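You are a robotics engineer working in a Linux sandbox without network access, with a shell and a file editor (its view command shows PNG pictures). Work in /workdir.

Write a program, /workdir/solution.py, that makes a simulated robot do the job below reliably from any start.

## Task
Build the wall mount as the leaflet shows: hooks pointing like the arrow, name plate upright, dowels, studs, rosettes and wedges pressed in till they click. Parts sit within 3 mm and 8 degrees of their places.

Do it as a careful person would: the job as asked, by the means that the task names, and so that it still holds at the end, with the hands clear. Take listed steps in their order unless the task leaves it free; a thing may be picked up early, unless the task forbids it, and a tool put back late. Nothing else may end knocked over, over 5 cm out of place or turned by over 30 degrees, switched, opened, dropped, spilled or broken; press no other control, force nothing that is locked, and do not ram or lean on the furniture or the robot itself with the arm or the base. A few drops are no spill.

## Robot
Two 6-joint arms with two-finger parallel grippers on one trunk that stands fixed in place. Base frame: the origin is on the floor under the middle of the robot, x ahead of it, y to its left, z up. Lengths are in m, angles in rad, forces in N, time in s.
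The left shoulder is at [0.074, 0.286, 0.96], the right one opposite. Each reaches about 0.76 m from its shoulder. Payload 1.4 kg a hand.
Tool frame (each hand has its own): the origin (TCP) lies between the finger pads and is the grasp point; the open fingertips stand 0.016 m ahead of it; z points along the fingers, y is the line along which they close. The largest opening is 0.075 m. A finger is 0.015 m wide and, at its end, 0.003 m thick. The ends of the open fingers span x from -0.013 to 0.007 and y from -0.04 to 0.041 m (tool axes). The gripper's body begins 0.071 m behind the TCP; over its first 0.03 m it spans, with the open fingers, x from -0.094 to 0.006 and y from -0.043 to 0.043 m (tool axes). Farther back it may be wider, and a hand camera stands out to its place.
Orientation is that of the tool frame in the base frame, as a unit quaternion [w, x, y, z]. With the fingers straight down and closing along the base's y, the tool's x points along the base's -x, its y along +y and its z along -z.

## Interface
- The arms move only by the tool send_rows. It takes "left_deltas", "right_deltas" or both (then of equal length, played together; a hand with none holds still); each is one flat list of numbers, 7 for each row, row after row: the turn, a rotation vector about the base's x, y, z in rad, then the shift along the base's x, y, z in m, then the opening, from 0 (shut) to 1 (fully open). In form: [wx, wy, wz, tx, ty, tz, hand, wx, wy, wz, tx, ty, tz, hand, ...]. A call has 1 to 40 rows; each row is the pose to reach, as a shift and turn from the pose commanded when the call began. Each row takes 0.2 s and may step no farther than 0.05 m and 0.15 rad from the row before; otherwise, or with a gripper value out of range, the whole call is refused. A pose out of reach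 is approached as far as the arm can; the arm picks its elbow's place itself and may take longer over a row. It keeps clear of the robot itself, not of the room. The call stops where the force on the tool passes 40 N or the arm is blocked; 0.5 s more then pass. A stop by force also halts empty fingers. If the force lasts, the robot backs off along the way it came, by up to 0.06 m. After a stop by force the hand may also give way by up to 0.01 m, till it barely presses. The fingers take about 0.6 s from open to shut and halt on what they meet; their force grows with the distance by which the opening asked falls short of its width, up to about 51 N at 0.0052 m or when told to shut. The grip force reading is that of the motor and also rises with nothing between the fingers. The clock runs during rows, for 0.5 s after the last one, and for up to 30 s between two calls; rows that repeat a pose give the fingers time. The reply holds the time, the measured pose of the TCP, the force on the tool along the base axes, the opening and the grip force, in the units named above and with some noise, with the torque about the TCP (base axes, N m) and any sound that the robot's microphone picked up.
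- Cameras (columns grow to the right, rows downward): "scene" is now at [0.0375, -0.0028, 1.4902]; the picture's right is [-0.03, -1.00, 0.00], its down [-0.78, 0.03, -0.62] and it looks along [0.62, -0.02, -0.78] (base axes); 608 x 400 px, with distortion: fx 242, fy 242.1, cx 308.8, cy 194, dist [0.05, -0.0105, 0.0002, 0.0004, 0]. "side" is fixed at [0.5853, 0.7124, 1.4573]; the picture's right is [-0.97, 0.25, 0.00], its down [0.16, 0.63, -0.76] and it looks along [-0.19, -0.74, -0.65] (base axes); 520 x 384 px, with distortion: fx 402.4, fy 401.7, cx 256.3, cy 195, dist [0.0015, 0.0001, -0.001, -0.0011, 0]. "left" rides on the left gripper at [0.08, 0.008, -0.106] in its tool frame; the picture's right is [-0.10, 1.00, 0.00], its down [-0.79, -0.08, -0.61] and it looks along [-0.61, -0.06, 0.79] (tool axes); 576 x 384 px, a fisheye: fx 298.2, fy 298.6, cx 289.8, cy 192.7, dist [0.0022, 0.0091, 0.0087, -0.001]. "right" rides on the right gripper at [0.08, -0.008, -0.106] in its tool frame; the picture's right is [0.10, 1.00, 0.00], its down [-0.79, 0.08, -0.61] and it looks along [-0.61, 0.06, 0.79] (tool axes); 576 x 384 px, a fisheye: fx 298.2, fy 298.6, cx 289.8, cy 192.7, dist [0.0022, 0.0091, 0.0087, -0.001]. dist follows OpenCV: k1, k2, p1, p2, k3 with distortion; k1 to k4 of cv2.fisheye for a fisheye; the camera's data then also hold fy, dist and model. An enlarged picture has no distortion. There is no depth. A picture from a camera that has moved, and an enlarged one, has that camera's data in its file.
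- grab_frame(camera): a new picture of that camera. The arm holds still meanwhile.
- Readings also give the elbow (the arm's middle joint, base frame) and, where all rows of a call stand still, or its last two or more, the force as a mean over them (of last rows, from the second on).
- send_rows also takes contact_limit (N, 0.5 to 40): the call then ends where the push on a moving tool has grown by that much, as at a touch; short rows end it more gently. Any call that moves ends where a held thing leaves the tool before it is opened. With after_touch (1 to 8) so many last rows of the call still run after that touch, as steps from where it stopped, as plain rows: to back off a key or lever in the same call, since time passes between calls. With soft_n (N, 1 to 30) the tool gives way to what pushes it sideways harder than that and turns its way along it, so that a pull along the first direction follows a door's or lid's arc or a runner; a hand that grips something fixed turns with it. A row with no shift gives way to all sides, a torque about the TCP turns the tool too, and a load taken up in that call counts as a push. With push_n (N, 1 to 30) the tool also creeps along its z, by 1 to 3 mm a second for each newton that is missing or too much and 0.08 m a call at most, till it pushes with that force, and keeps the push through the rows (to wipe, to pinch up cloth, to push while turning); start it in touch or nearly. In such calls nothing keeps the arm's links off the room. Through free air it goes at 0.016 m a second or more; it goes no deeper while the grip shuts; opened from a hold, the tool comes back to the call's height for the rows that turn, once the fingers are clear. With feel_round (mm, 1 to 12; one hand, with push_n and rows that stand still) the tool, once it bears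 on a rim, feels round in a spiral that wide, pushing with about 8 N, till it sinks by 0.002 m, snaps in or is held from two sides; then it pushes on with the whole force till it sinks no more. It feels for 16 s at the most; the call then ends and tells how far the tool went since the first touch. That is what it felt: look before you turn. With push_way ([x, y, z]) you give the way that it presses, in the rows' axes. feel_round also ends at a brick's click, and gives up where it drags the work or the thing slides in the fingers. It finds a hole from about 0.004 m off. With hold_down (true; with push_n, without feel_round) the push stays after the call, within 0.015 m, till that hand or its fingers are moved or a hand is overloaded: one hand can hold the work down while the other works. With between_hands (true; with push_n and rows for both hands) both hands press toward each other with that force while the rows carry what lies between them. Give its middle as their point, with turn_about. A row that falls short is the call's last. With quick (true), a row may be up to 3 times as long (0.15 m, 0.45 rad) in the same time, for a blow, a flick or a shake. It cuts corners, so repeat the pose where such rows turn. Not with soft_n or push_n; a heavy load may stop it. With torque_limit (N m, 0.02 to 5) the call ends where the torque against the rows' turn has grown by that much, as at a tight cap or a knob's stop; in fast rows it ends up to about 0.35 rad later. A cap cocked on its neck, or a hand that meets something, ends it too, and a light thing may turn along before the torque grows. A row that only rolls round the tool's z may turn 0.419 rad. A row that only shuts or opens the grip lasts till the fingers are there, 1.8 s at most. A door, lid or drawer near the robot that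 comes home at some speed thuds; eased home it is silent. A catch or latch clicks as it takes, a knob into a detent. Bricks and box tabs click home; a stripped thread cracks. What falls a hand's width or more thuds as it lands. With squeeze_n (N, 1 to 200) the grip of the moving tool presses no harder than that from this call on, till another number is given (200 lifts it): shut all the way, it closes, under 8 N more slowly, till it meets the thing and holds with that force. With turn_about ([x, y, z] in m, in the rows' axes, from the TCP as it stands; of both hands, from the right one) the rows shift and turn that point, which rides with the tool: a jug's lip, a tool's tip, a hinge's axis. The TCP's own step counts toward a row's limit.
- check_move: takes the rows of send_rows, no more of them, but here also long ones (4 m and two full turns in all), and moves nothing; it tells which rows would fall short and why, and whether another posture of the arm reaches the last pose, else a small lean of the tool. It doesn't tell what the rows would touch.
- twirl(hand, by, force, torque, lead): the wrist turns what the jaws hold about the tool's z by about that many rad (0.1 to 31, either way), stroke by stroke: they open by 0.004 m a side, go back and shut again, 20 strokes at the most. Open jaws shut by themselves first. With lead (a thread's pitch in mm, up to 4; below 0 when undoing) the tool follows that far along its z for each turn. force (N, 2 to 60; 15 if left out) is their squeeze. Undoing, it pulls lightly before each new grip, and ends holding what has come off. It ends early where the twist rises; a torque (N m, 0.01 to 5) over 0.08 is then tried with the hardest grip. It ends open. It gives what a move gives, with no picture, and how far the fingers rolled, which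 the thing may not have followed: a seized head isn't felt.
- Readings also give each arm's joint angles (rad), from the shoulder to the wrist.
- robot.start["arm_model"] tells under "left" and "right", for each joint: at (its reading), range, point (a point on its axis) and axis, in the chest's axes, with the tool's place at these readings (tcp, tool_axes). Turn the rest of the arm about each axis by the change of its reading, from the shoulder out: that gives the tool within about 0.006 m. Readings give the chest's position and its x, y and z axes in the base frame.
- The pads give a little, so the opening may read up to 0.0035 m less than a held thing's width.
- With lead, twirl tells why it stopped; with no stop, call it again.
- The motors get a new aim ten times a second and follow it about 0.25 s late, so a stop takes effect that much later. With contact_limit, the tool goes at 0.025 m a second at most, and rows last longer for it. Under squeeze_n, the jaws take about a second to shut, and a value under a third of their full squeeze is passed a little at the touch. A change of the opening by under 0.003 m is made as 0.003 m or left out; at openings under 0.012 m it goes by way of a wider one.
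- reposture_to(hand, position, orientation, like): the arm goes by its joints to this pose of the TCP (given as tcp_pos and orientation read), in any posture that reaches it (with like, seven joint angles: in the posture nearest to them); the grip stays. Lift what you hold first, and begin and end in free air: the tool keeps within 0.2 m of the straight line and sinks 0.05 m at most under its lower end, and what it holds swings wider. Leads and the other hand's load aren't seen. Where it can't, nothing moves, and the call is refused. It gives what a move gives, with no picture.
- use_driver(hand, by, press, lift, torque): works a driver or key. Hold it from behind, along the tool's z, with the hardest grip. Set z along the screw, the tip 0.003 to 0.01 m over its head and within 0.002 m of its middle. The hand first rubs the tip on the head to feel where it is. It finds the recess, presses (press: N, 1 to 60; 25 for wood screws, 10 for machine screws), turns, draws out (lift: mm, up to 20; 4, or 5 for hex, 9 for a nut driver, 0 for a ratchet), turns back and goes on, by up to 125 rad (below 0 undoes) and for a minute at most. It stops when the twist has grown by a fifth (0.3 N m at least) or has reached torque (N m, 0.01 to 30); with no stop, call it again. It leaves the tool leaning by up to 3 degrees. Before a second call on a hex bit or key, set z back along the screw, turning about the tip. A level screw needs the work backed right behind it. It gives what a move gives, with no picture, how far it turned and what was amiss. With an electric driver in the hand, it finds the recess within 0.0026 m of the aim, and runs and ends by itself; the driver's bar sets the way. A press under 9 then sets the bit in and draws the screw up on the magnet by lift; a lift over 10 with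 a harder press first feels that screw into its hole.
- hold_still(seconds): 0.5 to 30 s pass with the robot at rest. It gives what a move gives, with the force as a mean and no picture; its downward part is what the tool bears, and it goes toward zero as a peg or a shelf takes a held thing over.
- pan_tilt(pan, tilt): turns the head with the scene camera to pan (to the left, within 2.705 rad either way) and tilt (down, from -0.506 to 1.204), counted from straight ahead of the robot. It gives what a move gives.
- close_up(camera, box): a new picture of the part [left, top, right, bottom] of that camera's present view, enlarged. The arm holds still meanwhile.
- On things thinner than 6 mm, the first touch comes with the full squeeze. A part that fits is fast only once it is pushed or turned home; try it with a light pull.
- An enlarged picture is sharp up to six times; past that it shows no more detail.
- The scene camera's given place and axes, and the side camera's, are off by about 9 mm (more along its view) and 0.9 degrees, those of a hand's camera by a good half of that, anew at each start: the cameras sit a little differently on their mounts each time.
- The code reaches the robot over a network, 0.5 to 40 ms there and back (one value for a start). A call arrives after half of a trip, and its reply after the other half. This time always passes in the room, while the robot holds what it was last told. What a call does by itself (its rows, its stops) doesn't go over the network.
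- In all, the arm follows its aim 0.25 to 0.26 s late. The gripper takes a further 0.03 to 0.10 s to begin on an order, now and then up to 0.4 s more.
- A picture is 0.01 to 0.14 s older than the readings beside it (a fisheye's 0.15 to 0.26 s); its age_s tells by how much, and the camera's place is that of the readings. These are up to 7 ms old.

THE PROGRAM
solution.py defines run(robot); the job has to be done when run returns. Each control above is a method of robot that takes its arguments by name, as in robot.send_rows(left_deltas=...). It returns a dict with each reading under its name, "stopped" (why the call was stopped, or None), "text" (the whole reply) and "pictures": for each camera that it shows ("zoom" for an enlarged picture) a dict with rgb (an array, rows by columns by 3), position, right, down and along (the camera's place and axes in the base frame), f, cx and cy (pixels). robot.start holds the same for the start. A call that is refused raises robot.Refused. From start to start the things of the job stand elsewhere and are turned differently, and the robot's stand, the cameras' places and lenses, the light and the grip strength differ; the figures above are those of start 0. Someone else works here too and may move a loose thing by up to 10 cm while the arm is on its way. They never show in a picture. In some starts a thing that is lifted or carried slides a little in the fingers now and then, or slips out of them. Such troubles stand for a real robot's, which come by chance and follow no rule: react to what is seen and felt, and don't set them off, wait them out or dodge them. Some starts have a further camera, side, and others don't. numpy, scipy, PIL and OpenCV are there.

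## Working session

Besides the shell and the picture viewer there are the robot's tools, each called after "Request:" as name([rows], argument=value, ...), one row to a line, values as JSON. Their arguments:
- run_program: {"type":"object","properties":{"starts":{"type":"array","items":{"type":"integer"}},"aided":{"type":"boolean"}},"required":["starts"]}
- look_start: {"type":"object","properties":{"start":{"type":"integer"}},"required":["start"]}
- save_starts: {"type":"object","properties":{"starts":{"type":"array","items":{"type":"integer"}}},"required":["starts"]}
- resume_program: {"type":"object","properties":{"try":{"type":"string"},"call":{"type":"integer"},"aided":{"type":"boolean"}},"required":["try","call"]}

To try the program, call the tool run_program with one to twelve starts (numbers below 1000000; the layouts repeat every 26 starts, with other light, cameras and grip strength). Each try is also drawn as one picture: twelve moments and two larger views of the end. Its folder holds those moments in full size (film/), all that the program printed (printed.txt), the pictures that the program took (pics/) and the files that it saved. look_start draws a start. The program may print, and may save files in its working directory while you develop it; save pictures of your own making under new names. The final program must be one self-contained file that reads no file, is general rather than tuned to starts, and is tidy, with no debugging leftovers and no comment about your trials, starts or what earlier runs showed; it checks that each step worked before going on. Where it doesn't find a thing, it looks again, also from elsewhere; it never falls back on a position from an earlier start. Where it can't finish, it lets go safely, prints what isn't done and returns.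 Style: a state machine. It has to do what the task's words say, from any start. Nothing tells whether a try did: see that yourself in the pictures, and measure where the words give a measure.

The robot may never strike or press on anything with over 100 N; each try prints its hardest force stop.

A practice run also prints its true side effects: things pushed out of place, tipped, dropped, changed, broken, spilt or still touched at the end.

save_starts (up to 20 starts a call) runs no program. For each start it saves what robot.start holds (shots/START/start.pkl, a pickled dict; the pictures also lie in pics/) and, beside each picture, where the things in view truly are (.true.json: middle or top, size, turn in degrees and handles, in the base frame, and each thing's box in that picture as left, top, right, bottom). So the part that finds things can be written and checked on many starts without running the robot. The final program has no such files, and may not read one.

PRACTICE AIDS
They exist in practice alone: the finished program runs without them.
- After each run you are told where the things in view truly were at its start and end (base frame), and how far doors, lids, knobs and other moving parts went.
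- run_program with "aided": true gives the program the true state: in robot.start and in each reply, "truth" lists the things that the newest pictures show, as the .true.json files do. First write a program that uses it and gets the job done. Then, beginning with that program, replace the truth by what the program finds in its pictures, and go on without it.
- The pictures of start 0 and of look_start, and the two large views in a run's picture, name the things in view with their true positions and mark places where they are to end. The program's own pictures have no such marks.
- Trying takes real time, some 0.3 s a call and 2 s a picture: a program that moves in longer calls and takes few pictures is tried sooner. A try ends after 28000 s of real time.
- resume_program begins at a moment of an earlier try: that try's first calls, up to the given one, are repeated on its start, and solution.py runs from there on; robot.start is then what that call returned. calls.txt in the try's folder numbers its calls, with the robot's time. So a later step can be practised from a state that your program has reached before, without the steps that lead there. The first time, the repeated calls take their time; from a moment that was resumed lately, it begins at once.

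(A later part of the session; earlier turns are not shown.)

```bash
cd /workdir; cat src/43_relief.py src/45_gripper.py src/46_grips.py src/50_arms.py
```

```text
# ---------------------------------------------------------------- heights

class Relief:
    """How high things stand at each square millimetre of the work frame."""
    CORNER = np.array([-0.6, -0.8])

    def __init__(self, heights=None):
        self.heights = np.full((1000, 1600), TABLE, np.float32) if heights is None else heights

    def cells(self, points):
        return np.clip((points[..., :2] - self.CORNER) / MM + 0.5, 0, np.array(self.heights.shape) - 1).astype(np.int32)

    def at(self, points):
        row, column = ((points[..., k] * 1000 + (0.5 - float(self.CORNER[k]) * 1000)).astype(np.int32) for k in (0, 1))
        return self.heights.take(row * self.heights.shape[1] + column, mode="clip")

    def fill(self, corners, height, heights=None):
        hull = cv2.convexHull(np.ascontiguousarray(self.cells(corners)[:, ::-1]))
        cv2.fillConvexPoly(self.heights if heights is None else heights, hull, float(height))

    def plus(self, things):
        """A copy to which these (shape, pose) pairs are added."""
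        heights = self.heights.copy()
        for shape, T in things:
            cells = self.cells(apply(T, shape.corners))
            whole = tuple(slice(low, high + 1) for low, high in zip(cells.min(0), cells.max(0)))
            before = heights[whole].copy()
            for solid in shape.solids:
                cells = self.cells(apply(T, solid.corners))
                window = tuple(slice(low, high + 1) for low, high in zip(cells.min(0), cells.max(0)))
                spots = np.moveaxis(np.mgrid[window], 0, -1) * MM + self.CORNER - T[:2, 3]
                normals = solid.planes[:, :3] @ T[:3, :3].T
                slope = np.where(np.abs(normals[:, 2]) < 1e-6, 1e-6, normals[:, 2])
                cuts = T[2, 3] - (spots @ normals[:, :2].T + solid.planes[:, 3]) / slope
                top, bottom = cuts[..., slope > 0].min(-1), cuts[..., slope < 0].max(-1)
                heights[window] = np.maximum(heights[window], np.where(top >= bottom, top, TABLE))
            for mouth in shape.mouths if abs(T[2, 2]) > 0.95 else ():
                self.fill(apply(T, mouth), T[2, 3], heights)
            heights[whole] = np.maximum(heights[whole], before)
        return Relief(heights)

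    def grown(self, millimetres):
        """A copy in which things are wider all round; narrower for a negative number."""
        disc = cv2.getStructuringElement(cv2.MORPH_ELLIPSE, (2 * abs(millimetres) + 1,) * 2)
        return Relief((cv2.dilate if millimetres > 0 else cv2.erode)(self.heights, disc))

    def clearance(self, points):
        """The least height of a cloud of points, or of each in a stack, over what stands below."""
        return (points[..., 2] - self.at(points)).min(-1)


BARE_TRAY = Relief().plus([(TRAY, np.eye(4))])
# ---------------------------------------------------------------- the gripper, in the tool frame

# Cuts through a finger: z, its far edge's x, and its thickness. The edge on the camera's side is straight.
FINGER = np.array([(16, -5, 3), (-12.6, -31, 7.3), (-38, -56, 18), (-48, -73, 22), (-54, -95, 25),
                   (-72, -95, 28)]) * MM
FINGER_EDGE = 7 * MM
TIP = 16 * MM


@functools.lru_cache(maxsize=None)
def gripper_shape(gap_mm):
    """The fingers and the body, as far as the hand's own camera sees them."""
    shape = Shape(1)
    for side in (-1, 1):
        for cuts in zip(FINGER, FINGER[1:]):
            shape.solids.append(Solid([(x, side * (gap_mm * MM / 2 + y), z) for z, far, thick in cuts
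                                       for x in (far, FINGER_EDGE) for y in (0, thick)]))
    shape.solids.append(Solid(box_corners((-0.094, 0.008), (-0.046, 0.046), (-0.101, -0.06))))
    return shape


def finger_outline(view, gap):
    """The fingers' contours against the room, for a view whose pose is given in the tool frame."""
    strokes = [((7, 3.2, 11), (7, 7.3, -12.6), 16, EY), ((7, 7.3, -12.6), (7, 18.8, -40), 20, EY),
               ((6, 0.8, 16), (6, 2.2, 16), 8, EZ)]
    if gap > 0.05:
        strokes.append(((-14.8, 0, 5), (-37.9, 0, -30), 12, -EY))
    points, outs = [], []
    for mirror, (a, b, count, away) in itertools.product(((1, 1, 1), (1, -1, 1)), strokes):
        a, b = ((np.array(end) * MM + EY * gap / 2) * mirror for end in (a, b))
        points.append(a + (np.arange(count)[:, None] + 0.5) / count * (b - a))
        out = unit(np.cross(b - a, points[-1] - view.eye))
        outs.append(out * np.sign(out @ (away * mirror))[:, None])
    points, outs = np.vstack(points), np.vstack(outs)
    keep = view.holds(view.project(points))
    return Outline(points[keep], outs[keep], np.ones(keep.sum(), bool), -np.ones(keep.sum()))


def find_mount(views, gaps):
    """The camera's true pose in the tool frame, from the empty fingers in its pictures; and the fit's support."""
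    told = views[0].pose
    line, light = finger_outline(views[0], gaps[0]), np.log(views[0].blurred(1.5).sum(2) + 0.01)

    def contrast(step):
        outside, inside = (sample(light, views[0].project(line.points + line.out * by, nudged(told, step)))
                           for by in (2 * MM, -2 * MM))
        return np.tanh(outside - inside).mean()

    prior = np.repeat([6 * MM, 0.3 * DEG], 3)
    x, _ = search(contrast, prior)
    for reach in (6, 3, 2):
        for view in views:
            view.pose = nudged(told, x)
        matches = [EdgeMatch(v, finger_outline(v, gap), reach * v.focal[0] / 400) for v, gap in zip(views, gaps)]
        x, _, weights = fit_edges(matches, lambda m, step: m.view.project(m.line.points, nudged(told, step)),
                                  prior, np.geomspace(1.0, 0.4, 6), x)
    return nudged(told, x), weights.mean()


@functools.lru_cache(maxsize=None)
def finger_points(gap_mm, shut_mm):
    """Points on the fingers' lower parts at this gap, and on their tips when shut to the other one."""
    points = []
    for k, z in enumerate(np.r_[16:-12:-2.5, -12:-39:-3.25] * MM):
        far, thick = (np.interp(-z, -FINGER[:, 0], FINGER[:, column]) for column in (1, 2))
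        across = np.linspace(far, FINGER_EDGE, 2 if k % 2 else int((FINGER_EDGE - far) / (6 * MM if k else 3 * MM)) + 2)
        inside = [0] + [(shut_mm - gap_mm) * MM / 2] * (k < 5) + [thick / 2] * (k > 8)
        points += [box_corners(across, [thick], [z]), box_corners(across if k == 0 else across[[0, -1]], inside, [z])]
    points = np.vstack(points) + EY * gap_mm * MM / 2
    return np.vstack([points, points * (1, -1, 1)]).astype(np.float32)


@functools.lru_cache(maxsize=None)
def body_points(gap_mm):
    """Points on the rest of the hand: the fingers' roots, the housing, the camera on its stalk, and the wrist."""
    half = gap_mm * MM / 2
    roots = [(x, side * (half + thick), z) for z, far, thick in FINGER[2:] for x in (far, FINGER_EDGE) for side in (-1, 1)]
    camera = [(x, y, z) for x, z in ((0.067, -0.112), (0.088, -0.096), (0.104, -0.117), (0.083, -0.133))
              for y in (-0.023, 0.023)]
    pieces = ((np.vstack([roots, box_corners((-0.096, 0.009), (-0.047, 0.047), (-0.1, -0.06))]), 13),
              (box_corners((0.0, 0.08), (-0.012, 0.012), (-0.116, -0.096)), 14), (camera, 12),
              (drum(-0.044, 0, 0.034, (-0.2, -0.1)), 22))
    return np.vstack([Solid(corners).skin(spacing * MM) for corners, spacing in pieces]).astype(np.float32)


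def wrist_points(tools):
    """Points under the wrist's motor, which stands out forward however the hand is rolled."""
    along = tools[..., :3, 2]
    middle = tools[..., :3, :] @ np.array([-0.044, 0, -0.166, 1]) + 0.06 * unit(EX - along[..., :1] * along)
    return middle[..., None, :] + np.vstack([drum(0, 0, 0.05, [-0.015]), drum(0, 0, 0.025, [-0.042])[::2]])


GRIPPER_CORNERS = Solid(np.vstack([finger_points(20, 20), body_points(20)])).corners
# ---------------------------------------------------------------- grips and places

PAD = np.array([(7, 16), (-5, 16), (-28, -9), (7, -9)], np.float32)
PAD_SPOTS = np.array([(3.5, 12.5), (-2.5, 12.5), (1, 11), (0.5, 7), (-2, 2)]) * MM


class Grips:
    """The ways to hold a kind of part: tool poses in the part's frame, their widths and their weakness, and
    how far back along the fingers the hand is clear of the part.

    Each pinch is the axis along which the fingers close, the width there, the corners of the faces that the pads
    may bear on, and the points on which to put the pads. Lengths are in millimetres.
    """

    def __init__(self, kind, pinches):
        found = []
        for axis, width, (low, high), anchors in pinches:
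            face = box_corners(*[np.arange(a, b + 0.1, 0.7) for a, b in zip(low, high)]) * MM
            face = face[::len(face) // 1500 + 1]
            for anchor, angle, (x, z) in itertools.product(anchors, np.arange(-180, 180, 5) * DEG, PAD_SPOTS):
                along = rotation(axis * angle) @ -EZ
                T = pose(np.array(anchor) * MM, np.column_stack([np.cross(axis, along), axis, along])) @ pose((-x, 0, -z))
                hold = self.hold(apply(inverse(T), face)[:, ::2] / MM)
                skin = apply(inverse(T), kind.shape.skin)
                if hold > 2.5 and self.fits(skin, width * MM):
                    nearest = skin[np.abs(skin[:, 0]) < 0.012, 2].min()
                    found.append((T, width * MM, max(1 - hold / 13, 0) ** 2 * 1.5, TIP - nearest + 0.01))
        self.poses, self.widths, self.weakness, self.retreats = map(np.array, zip(*found))

    @staticmethod
    def hold(face):
        """How far the face stretches over the pad, leaving out the pad's border."""
        normals = unit(np.roll(PAD, -1, 0) - PAD) @ [(0, 1), (-1, 0)]
        covered = face[(face @ normals.T - (PAD * normals).sum(1) > 1.5).all(1)]
        return np.linalg.norm(np.ptp(covered, axis=0)) if len(covered) else 0.0

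    @staticmethod
    def fits(skin, width):
        """Whether the gripper can come in along its fingers without touching the part."""
        x, y, z = skin.T
        far, thick = (np.interp(-z, -FINGER[:, 0], FINGER[:, column]) for column in (1, 2))
        beside = (np.abs(y) > width / 2 + 0.3 * MM) & (np.abs(y) < width / 2 + thick + 0.01)
        beside &= (z < TIP + 2 * MM) & (x < FINGER_EDGE + 2 * MM) & (x > far - 3 * MM)
        return not (beside | ((z < -0.05) & (x < 0.02)) | ((z < -0.09) & (x < 0.11))).any()


def along_z(*heights):
    return [(0, 0, z) for z in heights]


PINCHES = {
    DOWEL: [(EY, 12, ((0, 0, 1.5), (0, 0, 32.5)), along_z(17, 23, 29))],
    BATTEN: [(EY, 40, ((-45, 0, 0), (45, 0, 14)), [(x, 0, z) for x in (-15, 0, 15) for z in (7, 10)]),
             (EX, 49.2, ((0, -10, 0), (0, 10, 14)), [(0, y, z) for y in (-2.5, 0, 2.5) for z in (9, 12)])],
    PLATE: [(way * EX, 32, ((0, -30, 0), (0, 30, 9)), [(0, y, z) for y in (-8, 8) for z in (5, 7.5)])
            for way in (1, -1)],
    STUD: [(EY, 14, ((0, 0, 18), (0, 0, 26.8)), along_z(21, 23, 25))],
    ROSETTE: [(EY, 28, ((0, 0, 11), (0, 0, 20)), along_z(13.5, 15.5, 17.5))],
    HOOK: [pinch for way in (1, -1) for pinch in (
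        (way * EY, 19, ((-12, 0, 0), (12, 0, 68)), along_z(35, 48, 59)),
        (way * EX, 24, ((0, -9.5, 0), (0, 9.5, 49)), along_z(24, 33)),
        (way * EX, 40, ((8, -9.5, 58), (8, 9.5, 62)), [(8, 0, 58)]))],
    WEDGE: [(EY, 18, ((-3.5, 0, 9.5), (3.5, 0, 36)), [(0, 0, 22), (0, 0, 31), (-1.5, 0, 33), (-3, 0, 33)]),
            (EX, 7, ((0, -9, 9.5), (0, 9, 36)), along_z(22, 30))]}


@functools.lru_cache(maxsize=None)
def grips_of(kind):
    return Grips(kind, PINCHES[kind])


def is_round(kind):
    return kind.rests[0].period == 0


def alike(kind, T):
    """The poses in which the part would fill the same space as at T, as far as they matter for a grip."""
    spins = [0, np.pi] if kind.rests[0].period < 4 else [0]
    if is_round(kind) and abs(T[2, 2]) > 0.97:
        spins = np.arange(24) * np.pi / 12
    elif is_round(kind):
        T = T @ flat_pose(0, 0, 0, np.arctan2(T[2, 1], T[2, 0]))
    poses = [T @ flat_pose(0, 0, 0, spin) for spin in spins]
    if kind in (DOWEL, BATTEN):
        poses += [U @ pose(2 * kind.shape.middle, rotation(EY * np.pi)) for U in poses]
    return np.array(poses)


class Place:
    """Where a part belongs: its pose there, how far it slides in from above, and whether it clicks.

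    A part that goes through another one names that one's kind as its guide.
    """

    def __init__(self, kind, x, y, z, travel, clicks=False, guide=None):
        self.kind, self.pose, self.travel, self.clicks, self.guide = kind, flat_pose(x, y, z), travel, clicks, guide

    def mouth(self, height):
        """The pose at that height over the one in which the part begins to enter; in a slot, that is farther back."""
        behind = 1.5 * MM + (self.kind is WEDGE) * max(height - 3 * MM, 0) / 2 if self.guide is BATTEN else 0
        return shifted(self.pose, (-behind, 0, self.travel + height))

    def nearest(self, T):
        """Of the poses that fill the same space as T, the one that is turned most like this place."""
        poses = alike(self.kind, T)
        best = poses[apart(poses, self.pose)[1].argmin()]
        return best @ flat_pose(0, 0, 0, -yaw_of(best)) if is_round(self.kind) else best

    def takes(self, T):
        """Whether a part at T is in this place, though maybe not yet all the way down."""
        step = difference(self.nearest(T), self.pose)
        spots = np.c_[STUD_HOLES, (0, 0)] if self.kind is PLATE else np.zeros((1, 3))
        aside = np.linalg.norm((apply(self.nearest(T), spots) - apply(self.pose, spots))[:, :2], axis=1).max()
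        return (aside < (1.5 if self.kind is PLATE else 3) * MM and -3 * MM < step[2] < max(self.travel - 2 * MM, 2 * MM)
                and np.linalg.norm(step[3:]) < (7 if step[2] < 2 * MM else 14) * DEG)


SLOTS = [(x, y) for x in (0.041, -0.041) for y in (0.075, -0.075)]
# The leaflet's steps. Within a step, far places come before near ones, whose parts would be in the hand's way.
STAGES = [[Place(DOWEL, x, y, 6 * MM, 13 * MM, True) for x, y in DOWEL_HOLES[:2]],
          [Place(DOWEL, x, y, 6 * MM, 13 * MM, True) for x, y in DOWEL_HOLES[2:]],
          [Place(BATTEN, 0, y, BOARD, 21 * MM) for y in (0.075, -0.075)],
          [Place(PLATE, 0, 0, BOARD, 0)],
          [Place(STUD, x, y, 10 * MM, 18 * MM, True, PLATE) for x, y in STUD_HOLES],
          [Place(ROSETTE, x, y, 8 * MM, 11 * MM, True) for x, y in ROSETTE_HOLES],
          [Place(HOOK, x + 3.4 * MM, y, BOARD, 14 * MM, guide=BATTEN) for x, y in SLOTS[:2]],
          [Place(HOOK, x + 3.4 * MM, y, BOARD, 14 * MM, guide=BATTEN) for x, y in SLOTS[2:]],
          [Place(WEDGE, x - 12.5 * MM, y, BOARD, 14 * MM, True, BATTEN) for x, y in SLOTS]]
PLACES = [place for stage in STAGES for place in stage]
# ---------------------------------------------------------------- arms

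LOWEST = np.array([-2.583, -1.536, 0.45, -1.536, 0.035, -2.059])
HIGHEST = np.array([3.019, 2.059, 3.054, 1.536, 3.107, 2.059])
SQUARE = np.array([0, 0, np.pi / 2, np.pi / 2, np.pi / 2, 0])
FULL_GAP = 0.075
MOTOR_GIVE = 1 / 420
USUAL_LAG = np.array([0, 0, -1.5 * MM, 0, 0, 0])


def turns_about(axis, angles):
    cross = np.cross(np.eye(3), axis)
    angles = np.asarray(angles)[..., None, None]
    return np.eye(3) + np.sin(angles) * cross + (1 - np.cos(angles)) * (cross @ cross)


class Linkage:
    """The drawn geometry of one arm, in the base frame. Poses and joint angles may come in stacks."""

    def __init__(self, side):
        self.side = side
        self.axes = np.array([-EZ * side, EY, EY, EY, EX * side, EZ * side])
        self.points = np.array([(x, 0.3 * side, z) for x, z in (
            (0.06, 0.96), (0.08, 0.96), (0.08, 1.224), (0.325, 1.284), (0.325, 1.21), (0.325, 1.21))])
        self.tool = tool_pose((0.281, 0.3 * side, 1.0437))

    def chain(self, q):
        """The joints' axes and places, and the tool's pose."""
        T = np.broadcast_to(np.eye(4), q.shape[:-1] + (4, 4))
        axes, points = [], []
        for k, (axis, point) in enumerate(zip(self.axes, self.points)):
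            axes.append(T[..., :3, :3] @ axis)
            points.append(T[..., :3, :3] @ point + T[..., :3, 3])
            R = turns_about(axis, q[..., k] - SQUARE[k])
            T = T @ pose(point - R @ point, R)
        return np.stack(axes, -2), np.stack(points, -2), T @ self.tool

    def joints(self, T):
        """The joint angles for a tool pose; the elbow comes out straight where the pose is too far."""
        x, z = T[..., :3, 0], T[..., :3, 2]
        wrist = T[..., :3, 3] - 0.1663 * z - 0.044 * x - self.points[0]
        outward = unit(wrist * (1, 1, 0))
        pitch = np.arctan2((z * outward).sum(-1), -z[..., 2])
        far = (wrist * outward).sum(-1) - 0.02 - 0.074 * np.sin(pitch)
        high = wrist[..., 2] + 0.074 * np.cos(pitch)
        upper, lower = 0.264, np.hypot(0.245, 0.06)
        bend = np.arccos(np.clip((far ** 2 + high ** 2 - upper ** 2 - lower ** 2) / (2 * upper * lower), -1, 1))
        shoulder = np.pi / 2 - np.arctan2(high, far) - np.arctan2(lower * np.sin(bend), upper + lower * np.cos(bend))
        elbow = bend + np.arctan2(0.06, 0.245)
        back = -np.cos(pitch)[..., None] * outward - np.sin(pitch)[..., None] * EZ
        swing = np.arcsin(np.clip((z * np.cross(EZ, outward)).sum(-1), -1, 1))
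        roll = np.arctan2((x * np.cross(z, back)).sum(-1), (x * back).sum(-1))
        return np.stack([-self.side * np.arctan2(outward[..., 1], outward[..., 0]), shoulder, elbow,
                         np.pi - pitch - shoulder - elbow, np.pi / 2 + self.side * swing, -self.side * roll], -1)

    def loads(self, q):
        """The torques with which the arm's weight bears on its joints."""
        axes, points, tool = self.chain(q)
        weights = [(1, 1.3, points[..., 1:3, :].mean(-2)), (2, 1.0, points[..., 2:4, :].mean(-2)),
                   (3, 0.5, points[..., 3, :]), (4, 0.4, points[..., 4, :]),
                   (5, 0.7, tool[..., :3, :] @ np.array([-0.044, 0, -0.1, 1]))]
        return sum((np.cross(centre[..., None, :] - points, -9.8 * mass * EZ) * axes).sum(-1) * (np.arange(6) <= link)
                   for link, mass, centre in weights)


class Arm:
    """One arm, with what its camera has shown about the errors of its readings.

    The errors are the joints' zeros, the joints' give under load, and a shift of the arm's foot.
    """
    USUAL = np.r_[np.zeros(6), np.array([0, 0.04, 0.15, 0.35, 0.75, 0]) * DEG, np.zeros(3)]
    SPREAD = np.r_[np.full(6, 2.0) * DEG, np.array([0.001, 0.03, 0.08, 0.15, 0.25, 0.001]) * DEG, np.full(3, 0.012)]

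    def __init__(self, hand):
        self.hand = hand
        self.side = 1 if hand == "left" else -1
        self.linkage = Linkage(self.side)
        self.errors = self.USUAL.copy()
        self.base = np.eye(4)
        self.mount, self.mount_known = np.eye(4), False
        self.sightings = []
        self.offset, self.lag = np.zeros(6), USUAL_LAG
        self.opening = 1.0
        self.commanded = self.read = self.q = self.gap = None

    def take_readings(self, reply):
        w, *vector = reply[self.hand + "_orientation"]
        self.read = pose(reply[self.hand + "_tcp_pos"], Rotation.from_quat([*vector, w]).as_matrix())
        self.q = self.linkage.joints(self.read)
        self.gap = reply[self.hand + "_finger_gap"]

    def pose_at(self, q, errors=None):
        """Where the tool is in the work frame when the joints read q."""
        errors = self.errors if errors is None else errors
        true = q + errors[:6] + errors[6:12] * self.linkage.loads(q)
        return shifted(self.base, errors[12:]) @ self.linkage.chain(true)[2]

    @property
    def tool(self):
        """Where the tool is now, with the offset that the last look has shown."""
        return nudged(self.pose_at(self.q), self.offset)

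    @property
    def aim(self):
        """Where the tool would be if the joints had reached their command."""
        return nudged(self.pose_at(self.linkage.joints(self.commanded)), self.offset)

    @property
    def calibrated(self):
        return len(self.sightings) >= 5

    @property
    def shoulder(self):
        return apply(self.base, self.linkage.points[0])

    @property
    def parked(self):
        """The readings at which the arm leaves the table to the other arm and to the head camera."""
        return self.linkage.joints(tool_pose((0.2, 0.47 * self.side, 1.03), 0.4 * self.side))

    def straight(self, A, B, stride):
        """The readings along a straight line of the tool."""
        far, turn = apart(A, B)
        shares = np.linspace(0, 1, int(max(far / stride, turn / 0.1)) + 2)[1:]
        return list(self.joints_for(np.array([nudged(between(A, B, share), -self.offset) for share in shares])))

    def raised(self, T, height):
        """T raised to a height, and moved to or from the shoulder as far as it takes to stay in reach."""
        return T if T[2, 3] >= height else self.within_reach(shifted(T, EZ * (height - T[2, 3])))

    def within_reach(self, T):
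        inward = unit((self.shoulder - T[:3, 3]) * (1, 1, 0))
        poses = shifted(T, np.outer(np.outer(np.arange(60) * 5 * MM, (1, -1)), inward))
        return poses[(self.margin(poses) > 0.05).argmax()]

    def unloaded(self, T):
        """The readings at which the tool would be at T if the joints didn't give."""
        return self.linkage.joints(inverse(shifted(self.base, self.errors[12:])) @ T) - self.errors[:6]

    def joints_for(self, T):
        """The readings at which the tool is at T."""
        q = self.unloaded(T)
        return q - self.errors[6:12] * self.linkage.loads(q)

    def bearing(self, q, force):
        """The command with which the tool stays where the readings q put it, while it presses down with that force."""
        axes, points, tool = self.linkage.chain(q)
        torques = -force * np.cross(axes, apply(tool, EZ * TIP) - points)[:, 2]
        return q + torques * (MOTOR_GIVE + self.USUAL[6:12])

    def margin(self, T):
        """The angle that is left to the nearest joint limit with the tool at T; below zero out of reach."""
        q = self.unloaded(T)
        return np.minimum(q - LOWEST, HIGHEST - q).min(-1)

    def learn(self, tool):
        """Takes in that the tool has just been seen at this pose."""
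        self.sightings.append((self.q, tool))
        q, seen = map(np.array, zip(*self.sightings[:10], *self.sightings[10:][-70:]))
        noise = np.repeat([0.7 * MM, 0.15 * DEG], 3)

        def misfit(x):
            off = difference(seen, self.pose_at(q, self.USUAL + x * self.SPREAD)) / noise
            return np.r_[(off / (1 + (off / 3) ** 2) ** 0.25).ravel(), x]

        start = (self.errors - self.USUAL) / self.SPREAD
        self.errors = self.USUAL + least_squares(misfit, start, max_nfev=8).x * self.SPREAD
```

```bash
cd /workdir; cat src/55_finding.py src/58_planning.py
```

```text
# ---------------------------------------------------------------- finding the parts

# Tones are log(red / green), log(blue / green) and log(green) under white light: their means and spreads.
TONES = {name: np.array(tone, np.float32) for name, tone in {
    "mat": ((-0.79, 0.72, -1.57), (0.12, 0.12, 0.45)), "table": ((-0.3, 0.37, -0.9), (0.08, 0.07, 0.45)),
    "board": ((0.03, -0.08, -0.05), (0.07, 0.12, 0.2)), "wood": ((0.0, -0.1, -1.2), (0.16, 0.22, 0.8)),
    "pale": ((-0.12, 0.04, -0.9), (0.17, 0.13, 0.9)), "walnut": ((0.2, 0.05, -2.5), (0.17, 0.15, 0.6)),
    "slate": ((-0.1, 0.3, -2.4), (0.16, 0.16, 0.55)), "brass": ((0.25, -0.95, -1.7), (0.22, 0.4, 1.0)),
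    "red": ((1.3, -0.15, -3.0), (0.35, 0.25, 0.7))}.items()}
GROUNDS = ("table", "mat", "board", "wood")
COLOURS = ("pale", "walnut", "slate", "brass", "red")
WAYS = 8
LETTERS = "MY PROPS"
Guess = namedtuple("Guess", "score pose")


def best_first(guesses):
    return sorted(guesses, key=lambda guess: -guess.score)


def tone_match(tones, mean, spread):
    """The log-likelihood of each tone."""
    return -0.5 * (((tones - mean) / spread) ** 2).sum(-1) - np.log(spread).sum()


class Evidence:
    """What a view straight down tells at each spot: how likely each colour of part is, and which edges run there."""
    GRAIN = 1.2 * MM

    def __init__(self, view, covers):
        self.view = view
        self.zoom = view.eye[2] / view.focal[0] / self.GRAIN
        small = cv2.resize(view.light, None, fx=self.zoom, fy=self.zoom, interpolation=cv2.INTER_AREA)
        light = np.log(small + 0.004)
        tones = np.stack([light[..., 0] - light[..., 1], light[..., 2] - light[..., 1], light[..., 1]], -1)
        self.shown = cv2.erode((small.max(2) > 0).astype(np.uint8), np.ones((5, 5), np.uint8)) > 0
        for shape, T in covers:
            self.shown &= ~self.covered(shape, T)
        self.ground = self.grounds()
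        plain = int(((self.ground == 1) & self.shown).sum() > 2000)
        tones -= np.median(tones[(self.ground == plain) & self.shown], axis=0) - TONES[GROUNDS[plain]][0]
        usual = np.max([self.ground_match(tones, k) for k in range(len(GROUNDS))], axis=0)
        matches = {colour: tone_match(tones, *TONES[colour]) for colour in COLOURS}
        self.likely = {}
        for colour in COLOURS:
            rival = np.max([usual] + [matches[c] for c in COLOURS if c != colour], axis=0)
            self.likely[colour] = sum(share * np.tanh((matches[colour] - np.maximum(other, -4)) / 3)
                                      for share, other in ((0.65, usual), (0.35, rival)))
        self.likely["slate"] = np.maximum(self.likely["slate"], self.likely["brass"])
        self.steps = self.edge_strengths(np.log(small + 0.03))
        self.free = np.zeros(self.shown.shape, np.uint8)
        self.paint(self.free, box_corners(TABLE_TOP[:2], (-TABLE_TOP[2], TABLE_TOP[2]), [TABLE]), 1)
        self.paint(self.free, np.c_[ARROW, np.full(3, BOARD)], 0)
        self.free &= self.shown

    def pixels(self, points):
        return (self.view.project(points) + 0.5) * self.zoom - 0.5

    def paint(self, canvas, corners, value):
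        hull = cv2.convexHull((np.clip(self.pixels(corners), -4000, 4000) * 8).round().astype(np.int32))
        cv2.fillConvexPoly(canvas, hull, value, shift=3)

    def grounds(self):
        """Which of GROUNDS each spot shows where no part stands."""
        ground = np.zeros(self.shown.shape, np.uint8)
        self.paint(ground, TRAY.solids[0].corners, 1)
        for solid in TRAY.solids[1:]:
            self.paint(ground, solid.corners, 3)
        for solid in TRAY.solids[1:]:
            self.paint(ground, solid.corners[solid.corners[:, 2] > MM], 2)
        for mouth in TRAY.mouths:
            self.paint(ground, mouth, 3)
        return ground

    def ground_match(self, tones, index):
        """How well each tone suits one of GROUNDS, whose tint is taken from the spots around."""
        mean, spread = TONES[GROUNDS[index]]
        region = (self.ground == index) & self.shown
        few = tones[::4, ::4]
        local = np.broadcast_to(mean, few.shape)
        for width in (2.5, 1.5):
            weight = (region[::4, ::4] * np.exp(-0.5 * (((few - local) / spread / width) ** 2).sum(-1)))[..., None]
            sums = cv2.GaussianBlur(np.dstack([few * weight, weight]).astype(np.float32), (0, 0), 12)
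            local = (sums[..., :3] + 0.003 * mean) / (sums[..., 3:] + 0.003)
        local = cv2.resize(local, region.shape[::-1])
        shade = np.clip(tones[..., 2] - local[..., 2], -0.6, 0)
        local[..., 2] += shade
        near = cv2.dilate(region.astype(np.uint8), np.ones((3, 3), np.uint8)) > 0
        return np.where(near, tone_match(tones, local, spread * np.float32((1, 1, 0.6))) + 2 * shade, -20)

    @staticmethod
    def edge_strengths(light):
        right, down = (cv2.Sobel(light, cv2.CV_32F, *way, scale=1 / 8) for way in ((1, 0), (0, 1)))
        xx, xy, yy = (right * right).sum(2), (right * down).sum(2), (down * down).sum(2)
        steps = []
        for angle in np.arange(WAYS) * np.pi / WAYS:
            c, s = np.float32(np.cos(angle)), np.float32(np.sin(angle))
            across = c * c * xx + 2 * c * s * xy + s * s * yy
            beside = np.zeros((3, 3), np.uint8)
            beside[1 + round(s), 1 + round(c)] = beside[1 - round(s), 1 - round(c)] = 1
            ridge = (across >= cv2.dilate(across, beside)) * across / (across + 3 * (xx + yy - across) + 0.07 ** 2)
            near = cv2.dilate(ridge, None)
            steps.append(np.max([ridge, 0.85 * near, 0.4 * cv2.dilate(near, None)], axis=0))
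        return np.array(steps)

    def covered(self, shape, T):
        """The spots that a thing covers."""
        covered = np.zeros(self.shown.shape, np.uint8)
        for solid in shape.solids:
            self.paint(covered, apply(T, solid.corners), 1)
        return cv2.dilate(covered, None) > 0

    def spots(self, kind, count):
        """Points of the mat's plane over which the kind's colour shows most."""
        width = kind.shape.size / 5 / self.GRAIN
        amount, edges = (cv2.GaussianBlur(layer * self.free, (0, 0), width)
                         for layer in (np.maximum(self.likely[kind.colour], 0), self.steps.max(0)))
        amount *= np.minimum(edges / 0.3, 1)
        found = []
        for _ in range(count):
            _, most, _, (column, row) = cv2.minMaxLoc(amount)
            if most < 0.08:
                break
            cv2.circle(amount, (column, row), int(width * 2.5), 0, -1)
            offset = ((np.array([column, row]) + 0.5) / self.zoom - 0.5 - self.view.middle) * self.zoom * self.GRAIN
            found.append(np.r_[self.view.eye[:2] - offset[::-1], 0])
        return found

    def stencil(self, kind, T, others=()):
        """Points on the edges of a part, within it and around it, with the layer that tests each and its weight."""
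        line = outline(self.view, kind.shape, T, others)
        every = slice(None, None, len(line.points) // 70 + 1)
        points, out, contour = line.points[every], line.out[every], line.contour[every]
        across = self.pixels(points + out * 1e-4) - self.pixels(points)
        ways = np.round(np.arctan2(across[:, 1], across[:, 0]) / np.pi * WAYS).astype(int) % WAYS
        groups = [(points, ways, 1.0), ((points - out * 2.4 * MM)[contour], WAYS, 0.45),
                  (0.4 * points[contour][::2] + 0.6 * apply(T, kind.shape.middle), WAYS, 0.25),
                  ((points + out * 2.8 * MM)[contour], WAYS + 1, 0.5)]
        return (np.vstack([p for p, _, _ in groups]), np.concatenate([np.broadcast_to(k, len(p)) for p, k, _ in groups]),
                np.concatenate([np.full(len(p), weight / (len(p) + 3)) for p, _, weight in groups]))

    def layers(self, kind):
        likely = self.likely[kind.colour] * self.free
        return np.concatenate([(self.steps - 0.3) * self.free, [likely, -np.maximum(likely, 0)]])

    def scores(self, layers, stencil, shifts):
        """How well a stencil fits, for each pair of these shifts along x and along y."""
        points, layer, weight = stencil
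        _, rows, columns = layers.shape
        moves = -np.outer(self.view.eye[2] / (self.view.eye[2] - points[:, 2]), shifts) / self.GRAIN
        column, row = (np.clip(start[:, None] + moves + 0.5, 0, size - 1).astype(np.int32)
                       for start, size in zip(self.pixels(points).T, (columns, rows)))
        index = ((layer[:, None] * rows + row) * columns)[:, :, None] + column[:, None, :]
        return np.tensordot(weight.astype(np.float32), layers.take(index), 1)

    def best_shift(self, kind, layers, T, shifts):
        """The score and the pose of the best shift of this pose."""
        scores = self.scores(layers, self.stencil(kind, T), shifts)
        i, j = np.unravel_index(scores.argmax(), scores.shape)
        return Guess(scores[i, j], shifted(T, (shifts[i], shifts[j], 0)))

    def guesses(self, kind, layers, spot, level):
        """Near a spot, for each way in which the kind can rest: the best pose, and the best that faces elsewhere."""
        size, eye = kind.shape.size, self.view.eye
        step = max(self.GRAIN, size / 40)
        spread = np.array([cv2.dilate(layer, None, iterations=int(step / self.GRAIN / 2)) for layer in layers])
        found = []
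        for rest in kind.rests:
            height = level + apply(rest.pose, kind.shape.middle)[2]
            x, y, _ = spot + (eye - spot) * height / eye[2]
            yaws = np.linspace(0, rest.period, int(rest.period * size / step / 7) + 1, endpoint=False)
            rough = best_first(self.best_shift(kind, spread, flat_pose(x, y, level, yaw) @ rest.pose,
                                               np.arange(-16, 17) * step) for yaw in yaws)
            elsewhere = [guess for guess in rough if apart(guess.pose, rough[0].pose)[1] > 2] if rest.period > 4 else []
            turns = np.linspace(-0.6, 0.6, 5) * rest.period / len(yaws) if rest.period else [0]
            for _, T in rough[:1] + elsewhere[:1]:
                poses = [nudged(T, np.r_[0, 0, 0, 0, 0, turn], apply(T, kind.shape.middle)) for turn in turns]
                found += best_first(self.best_shift(kind, layers, U, np.linspace(-2, 2, 13) * step) for U in poses)[:1]
        return best_first(found)


def read_label(view, T):
    """The name plate's pose, turned as its label shows; and how clearly the letters tell their way up."""
    letters = np.zeros((60, 400), np.uint8)
    cv2.putText(letters, LETTERS, (0, 50), cv2.FONT_HERSHEY_TRIPLEX, 2, 255, 4)
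    x, y, wide, high = cv2.boundingRect(letters)
    letters = np.pad(cv2.resize(letters[y:y + high, x:x + wide], (148, 20), interpolation=cv2.INTER_AREA), 6)
    letters = cv2.GaussianBlur(letters.astype(np.float32), (0, 0), 2)
    if T[2, 2] < 0:
        T = T @ pose(EZ * 9 * MM, rotation(EY * np.pi))
    spots = box_corners(np.arange(24, -25, -1) * MM / 4, np.arange(85, -86, -1) * MM / 4, [9 * MM])
    label = sample(view.blurred(0.5), view.project(apply(T, spots))).reshape(49, 171, 3)
    rim = sample(view.blurred(0.5), view.project(apply(T, box_corners((-0.009, 0.009), (-0.034, 0.034), [9 * MM]))))
    if np.median(label[..., 0]) < 2 * np.median(rim[:, 0]):
        return T @ pose(EZ * 9 * MM, rotation(EY * np.pi)), 0.0
    upright, turned = (cv2.matchTemplate(-label[::way, ::way, 1], letters, cv2.TM_CCOEFF_NORMED).max()
                       for way in (1, -1))
    return T @ flat_pose(0, 0, 0, 0 if upright > turned else np.pi), abs(upright - turned)


def likely_moves(shift, rise, tilt, turn):
    return np.diag([shift, shift, rise, tilt, tilt, turn])


def footings(kind, T, eye, relief):
    """The poses that look like T from the eye and in which the part stands on something."""
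    ray = apply(T, kind.shape.middle) - eye
    lowest = apply(T, kind.shape.corners)[:, 2].min()
    poses = shifted(T, np.outer(np.arange(TABLE - MM, 40 * MM, 0.5 * MM) - lowest, ray / ray[2]))
    miss = np.abs(relief.clearance(apply(poses, kind.shape.skin)))
    dips = (miss < 2 * MM) & (miss <= np.r_[miss[1:], 1]) & (miss < np.r_[1, miss[:-1]])
    return poses[dips][:3]


def overhang(kind, T, relief):
    """How far the part's middle lies beyond the points on which it stands."""
    points = apply(T, kind.shape.skin)
    heights = points[:, 2] - relief.at(points)
    touching = cv2.convexHull(points[heights < heights.min() + 2 * MM, :2].astype(np.float32))
    return max(0.0, -cv2.pointPolygonTest(touching, tuple(apply(T, kind.shape.middle)[:2]), True))


class Finder:
    """Finds and checks parts in a view straight down."""

    def __init__(self, view, known, covers):
        self.view, self.evidence = view, Evidence(view, covers)
        self.covers = [(TRAY, np.eye(4)), *covers]
        self.parts = []
        for part in known:
            self.accept(part)

    def accept(self, part):
        self.parts.append(part)
        self.evidence.free[self.evidence.covered(part.kind.shape, part.pose)] = 0

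    def hiding(self, kind, T):
        """The things that may hide a part at this pose."""
        middle = apply(T, kind.shape.middle)
        return self.covers + shapes_of(part for part in self.parts if np.linalg.norm(part.middle - middle) < 0.2)

    def share_shown(self, kind, T):
        points = outline(self.view, kind.shape, T, self.hiding(kind, T)).points
        shown = sample(self.evidence.shown.astype(np.uint8), self.evidence.pixels(points)).sum()
        return shown / len(kind.shape.seen_from(apply(inverse(T), self.view.eye)))

    def confirm(self, part):
        """How well the view bears a part out where it was last seen; None if that spot is hidden."""
        if self.share_shown(part.kind, part.pose) < 0.45:
            return None
        return self.rate(part.kind, part.pose, self.evidence.layers(part.kind)).merit

    def rate(self, kind, T, layers, relief=None):
        """The part fitted to the picture from this pose on, with its merit; with a relief, it is stood on that."""
        others = self.hiding(kind, T)
        moves, doubt = likely_moves(0.5 * MM, 1e-5, 1 * DEG, 2 * DEG), 0.0
        if relief is not None:
            uneven = overhang(kind, T, relief) > 2 * MM or np.ptp(relief.at(apply(T, kind.shape.skin))) > 5 * MM
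            moves = likely_moves(3 * MM, 1e-5, (8 if uneven and abs(T[2, 2]) < 0.99 else 0.3) * DEG, 8 * DEG)
        T, support = fit_pose([self.view], kind.shape, T, moves, others, (3 * MM, 1.5 * MM))
        if relief is not None:
            T = min([*footings(kind, T, self.view.eye, relief)] or [T], key=lambda U: apart(U, T)[0])
            doubt = abs(relief.clearance(apply(T, kind.shape.skin))) * 30 + overhang(kind, T, relief) * 20
            doubt = min(doubt, 0.3) + (0.1 if T[2, 2] > 0.99 else 0.2)
        score = self.evidence.scores(layers, self.evidence.stencil(kind, T, others), np.zeros(1))[0, 0]
        shown = min(1.0, 1.6 * self.share_shown(kind, T))
        return Part(kind, T, (score + support.mean()) * shown - 0.3 - doubt)

    def best_near(self, kind, spot, layers, relief):
        level = np.median(BARE_TRAY.at(spot + box_corners(*[np.linspace(-0.02, 0.02, 5)] * 2, [0])))
        guesses = self.evidence.guesses(kind, layers, spot, level)
        rated = [self.rate(kind, U, layers, relief) for score, T in guesses if score > max(0.1, guesses[0].score - 0.3)
                 for U in [*footings(kind, T, self.view.eye, relief)] or [T]]
        rated += [self.rate(kind, T, layers) for T in kind.seats if np.linalg.norm(T[:3, 3] - spot) < 0.05]
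        best = max(rated, key=lambda part: part.merit, default=Part(kind, np.eye(4), -1))
        if kind is PLATE and abs(best.pose[2, 2]) > 0.7:
            best.pose, clear = read_label(self.view, best.pose)
            log("label", clear)  # dev
        return best

    def find(self, kind, count, least=0.45):
        """Takes up to so many further parts of a kind into self.parts."""
        relief = BARE_TRAY.plus(shapes_of(self.parts)).grown(-1)
        tried = []
        for _ in range(count):
            layers = self.evidence.layers(kind)
            for spot in self.evidence.spots(kind, count + 6):
                if any(part.merit > 0.85 for _, part in tried):
                    break
                if all(np.linalg.norm(spot - other) > kind.shape.size / 5 for other, _ in tried):
                    tried.append((spot, self.best_near(kind, spot, layers, relief)))
            best = max((part for _, part in tried), key=lambda part: part.merit, default=None)
            log("   ", kind.name, [round(float(p.merit), 2) for _, p in tried])  # dev
            if best is None or best.merit < least:
                return
            self.accept(best)
            tried = [(spot, part) for spot, part in tried if np.linalg.norm(part.middle - best.middle) > kind.shape.size]
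# ---------------------------------------------------------------- planning

# From roomy to tight: the play of each open finger, the room at its side in mm, the room below it, and the cost.
ROOMS = ((7 * MM, 4, 2.5 * MM, 0.0), (4.5 * MM, 2, 1.5 * MM, 0.35), (2.5 * MM, 1, 0.7 * MM, 1.1),
         (2 * MM, 0, 0.0, 4.0))
# How unsure it is to put a part down in each of its rests for a new grip; None where that isn't done.
UNSURE = {DOWEL: (0.3, 0.5), BATTEN: (0.2, None, None), PLATE: (0.2, 0.6, None), STUD: (None, 0.8, 0.8),
          ROSETTE: (0.3, 0.3, 0.6, 0.6), HOOK: (0.2, 0.3, 0.3, 0.3, None, None), WEDGE: (0.9, 0.3, None, None)}

Station = namedtuple("Station", "pose tool play place")
Transfer = namedtuple("Transfer", "arm part width retreat source target cost")


class Surroundings:
    """The things that a hand has to keep clear of, and the tool poses at which something has gone wrong."""

    def __init__(self, relief, failures=()):
        self.relief, self.failures = relief, failures
        self.grown = [relief.grown(side) for _, side, _, _ in ROOMS]

    def room(self, tools, widths, retreats):
        """For each tool pose, the first of ROOMS that it has, also on its way back; len(ROOMS) if none."""
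        def clear(chosen, k, points, shares):
            for share in shares:
                poses = (tools[chosen] @ pose(np.outer(retreats[chosen], -EZ * share))).astype(np.float32)
                chosen = chosen[self.grown[k].clearance(apply(poses, points)) > ROOMS[k][2]]
            return chosen

        found = np.full(len(tools), len(ROOMS))
        for width in np.unique(widths):
            chosen = np.flatnonzero((widths == width) & (self.grown[0].clearance(wrist_points(tools)) > 0))
            for k in reversed(range(len(ROOMS))):
                gap = round((width + 2 * ROOMS[k][0]) / MM)
                chosen = clear(chosen, k, finger_points(gap, round(width / MM)), (0, 0.5, 1))
                if k >= 2:
                    chosen = clear(chosen, 0 if k == 2 else k, body_points(gap + (6 if k == 2 else 0)), (0, 1))
                found[chosen] = k
        return found

    def free_spots(self, radius, count):
        """Level spots with that much room around them, roomiest first, as (x, y, z)."""
        heights = self.relief.heights[::2, ::2]
        level = (cv2.dilate(heights, None) - cv2.erode(heights, None) < MM) & (heights < BOARD + MM)
        x, y = np.moveaxis(np.moveaxis(np.indices(heights.shape), 0, -1) * 2 * MM + Relief.CORNER, -1, 0)
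        level &= (x > MAT[0]) & (x < MAT[1]) & (np.abs(y) < MAT[2] + 0.1)
        room = cv2.distanceTransform(level.astype(np.uint8), cv2.DIST_L2, 3) * 2 * MM
        merit = np.where(room > radius, np.minimum(room, radius + 0.02) - 0.04 * np.hypot(x + 0.1, y) + 1, 0)
        spots = []
        while len(spots) < count and merit.max() > 0:
            best = np.unravel_index(merit.argmax(), merit.shape)
            spots.append((x[best], y[best], heights[best]))
            merit[np.hypot(x - x[best], y - y[best]) < 0.06] = 0
        return spots


def strain(arm, tools):
    """The cost of each tool pose for an arm: infinite out of reach, and rising toward the joints' limits."""
    margin = arm.margin(tools)
    return np.where(margin > 0.06, 0.5 * np.maximum(1 - margin / 0.4, 0) ** 2, np.inf)


class Stop:
    """A pose of a part, with what it costs each arm to hold it there in each grip."""

    def __init__(self, kind, grips, T, arms, toll=0.0, place=None, rise=0.02):
        poses = alike(kind, T)
        self.pose, self.toll, self.place, self.grips = T, toll, place, grips
        up = poses[:, 2, :3]
        level = (np.abs(up @ grips.poses[:, :3, 1].T) < 0.52) & (up @ grips.poses[:, :3, 2].T < -0.4)
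        which, self.grip = np.nonzero(level)
        self.poses = poses[which]
        self.tools = self.poses @ grips.poses[self.grip]
        floor = TABLE if place or toll == 0 else apply(T, kind.shape.corners)[:, 2].min()
        self.keep((self.tools[:, 2, :3] @ GRIPPER_CORNERS.T).min(1) + self.tools[:, 2, 3] > floor + 0.7 * MM)
        self.costs = np.array([np.maximum(strain(arm, self.tools), strain(arm, shifted(self.tools, EZ * rise)))
                               for arm in arms]) + 0.3 * (1 - self.tools[:, 2, 2] ** 2) * (2 if place else 1)
        self.rooms = None
        self.tabulate()

    def keep(self, chosen):
        self.grip, self.poses, self.tools = self.grip[chosen], self.poses[chosen], self.tools[chosen]

    def tabulate(self):
        reached = np.isfinite(self.costs).any(0)
        self.keep(reached)
        self.costs = self.costs[:, reached]
        self.rooms = None if self.rooms is None else self.rooms[reached]
        self.table = np.full((len(self.costs), len(self.grips.poses)), np.inf, np.float32)
        for row, costs in zip(self.table, self.costs):
            np.minimum.at(row, self.grip, costs)

    def check(self, surroundings):
        """Adds what the things around cost; until then, the costs are hopeful."""
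        self.rooms = surroundings.room(self.tools, self.grips.widths[self.grip], self.grips.retreats[self.grip])
        self.costs = self.costs + np.array([room[3] for room in ROOMS] + [np.inf])[self.rooms]
        for failure in surroundings.failures if len(self.tools) else ():
            far, turn = apart(self.tools, failure)
            self.costs += 0.8 * np.exp(-(far / 0.01) ** 2 - (turn / 0.25) ** 2)
        self.tabulate()

    def station(self, arm_index, grip):
        best = np.where(self.grip == grip, self.costs[arm_index], np.inf).argmin()
        return Station(self.poses[best], self.tools[best], ROOMS[self.rooms[best]][0], self.place)


def stops_between(kind, grips, arms, surroundings):
    """The poses in which a part may be put down to be taken anew."""
    stops = [Stop(kind, grips, T, arms, 0.4) for T in kind.seats
             if surroundings.relief.clearance(apply(T, kind.shape.skin)) > -MM]
    for rest, toll in zip(kind.rests, UNSURE[kind]):
        if toll is not None:
            radius = np.linalg.norm(apply(rest.pose, kind.shape.corners)[:, :2], axis=1).max()
            for spot in surroundings.free_spots(min(radius, 0.045) + 8 * MM, 12):
                for yaw in np.arange(0, max(rest.period, 0.1) - 0.01, np.pi / 6):
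                    T = flat_pose(*spot, yaw) @ rest.pose
                    if surroundings.grown[0].clearance(apply(T, kind.shape.skin)) > -MM:
                        stops.append(Stop(kind, grips, T, arms, toll))
    return stops


def stops_at(places, grips, arms):
    """The poses in which a part may be let go at these places; short of home, it has to be pressed afterwards."""
    return [Stop(place.kind, grips, shifted(place.pose, EZ * short), arms, 0.8 * (short > 0) + short * 90, place,
                 place.travel + 5 * MM - short)
            for place in places for short in np.arange(0, place.travel - 4 * MM if place.clicks else MM, 3 * MM)]


def cheapest_route(start, stops, goals, surroundings, most):
    """The cost and the legs (arm's index, grip, stop, next stop) of the best way to a goal in so many legs at most."""
    weakness, nodes = start.grips.weakness + 1, [start, *stops, *goals]
    tolls = np.array([node.toll for node in nodes], np.float32)
    tables = np.array([node.table for node in nodes]).reshape(len(nodes), -1)
    while True:
        left = np.where(np.arange(len(nodes)) > len(stops), tolls, np.inf)
        choices = []
        for _ in range(most):
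            ahead = np.flatnonzero(np.isfinite(left))
            onward = tables[ahead] + left[ahead, None]
            totals = tables + (onward.min(0, initial=np.inf) + np.tile(weakness, 2)).astype(np.float32)
            choices.append((totals.argmin(1), ahead[onward.argmin(0)] if len(ahead) else None))
            left = np.where(np.arange(len(nodes)) > len(stops), tolls, totals.min(1) + tolls)
        if not np.isfinite(left[0]):
            return np.inf, []
        legs, visited = [], [0]
        for holds, targets in reversed(choices):
            if visited[-1] <= len(stops):
                hold = holds[visited[-1]]
                legs.append((*divmod(hold, len(weakness)), nodes[visited[-1]], nodes[targets[hold]]))
                visited.append(targets[hold])
        unchecked = [k for k in set(visited) if nodes[k].rooms is None]
        if not unchecked:
            return left[0], legs
        for k in unchecked:
            nodes[k].check(surroundings)
            tables[k] = nodes[k].table.ravel()


def plan_transfer(part, places, arms, surroundings, most):
    """The first leg of the best way to bring a part to one of the places; None if there is no way."""
    kind, grips = part.kind, grips_of(part.kind)
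    start = Stop(kind, grips, part.pose, arms)
    start.check(surroundings)
    stops = stops_between(kind, grips, arms, surroundings) if most > 1 and len(start.tools) else []
    cost, legs = cheapest_route(start, stops, stops_at(places, grips, arms), surroundings, most)
    if not legs:
        return None
    log("route", kind.name, cost, [(a, (t.pose[:3, 3] / MM).round().tolist(), round(float(t.pose[2, 2]), 1)) for a, _, _, t in legs])  # dev
    arm, grip, source, target = legs[0]
    return Transfer(arms[arm], part, grips.widths[grip], grips.retreats[grip],
                    source.station(arm, grip), target.station(arm, grip), cost)


def plan_release(transfer, held, places, surroundings):
    """Where to let go of a part that lies in the tool frame at held: at one of the places, else on a free spot."""
    kind, arms = transfer.part.kind, [transfer.arm]
    grips = SimpleNamespace(poses=inverse(held)[None], widths=np.array([transfer.width]),
                            retreats=np.array([transfer.retreat]))
    for stops in (lambda: stops_at(places, grips, arms), lambda: stops_between(kind, grips, arms, surroundings)):
        stops = [stop for stop in stops() if len(stop.tools)]
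        for stop in stops:
            stop.check(surroundings)
        best = min(stops, key=lambda stop: stop.toll + stop.table.min(), default=None)
        if best and len(best.tools):
            return best.station(0, 0)
    return None


def plan_press(part, arms, surroundings):
    """The arm, the gap and the tool's pose with which a fingertip bears on a part at its place; None if none can."""
    top = apply(part.place.pose, EZ * part.kind.shape.corners[:, 2].max())
    top[:2] = apply(part.pose, EZ * part.kind.shape.corners[:, 2].max())[:2]
    gap = 8 * MM if part.kind is WEDGE else 0.0
    tools = []
    for yaw, tilt, lean in itertools.product(np.arange(-150, 151, 15), np.arange(-30, 51, 5), np.arange(-30, 31, 5)):
        T = tool_pose((0, 0, 0), yaw * DEG, tilt * DEG) @ pose(R=rotation(EX * lean * DEG))
        if not gap or abs(yaw) == 90:
            sides = gap / 2 + np.array([0, 3 * MM]) if gap else np.array([-3, 3]) * MM
            corners = apply(T, box_corners((FINGER[0, 1], FINGER_EDGE), sides * np.sign(T[0, 1] + 1e-9), [TIP]))
            lowness = np.exp((corners[:, 2].min() - corners[:, 2]) / MM)
            tools.append(shifted(T, top - np.average(corners, 0, lowness)))
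    tools = np.array(tools)
    costs = np.array([np.maximum(strain(arm, tools), strain(arm, shifted(tools, EZ * 0.02))) for arm in arms])
    costs += 2 * (1 - tools[:, 2, 2] ** 2) + 0.1 * (tools[:, 0, 0] + 1)
    for grown, (_, _, below, toll) in zip(surroundings.grown[:3], ROOMS):
        clear = grown.clearance(apply(tools, finger_points(round(gap / MM), round(gap / MM)))) > below
        clear &= surroundings.grown[0].clearance(apply(tools, body_points(round(gap / MM)))) > below
        if np.isfinite(costs[:, clear]).any():
            arm, best = np.unravel_index(np.where(clear, costs, np.inf).argmin(), costs.shape)
            return arms[arm], gap, tools[best]
    return None
```

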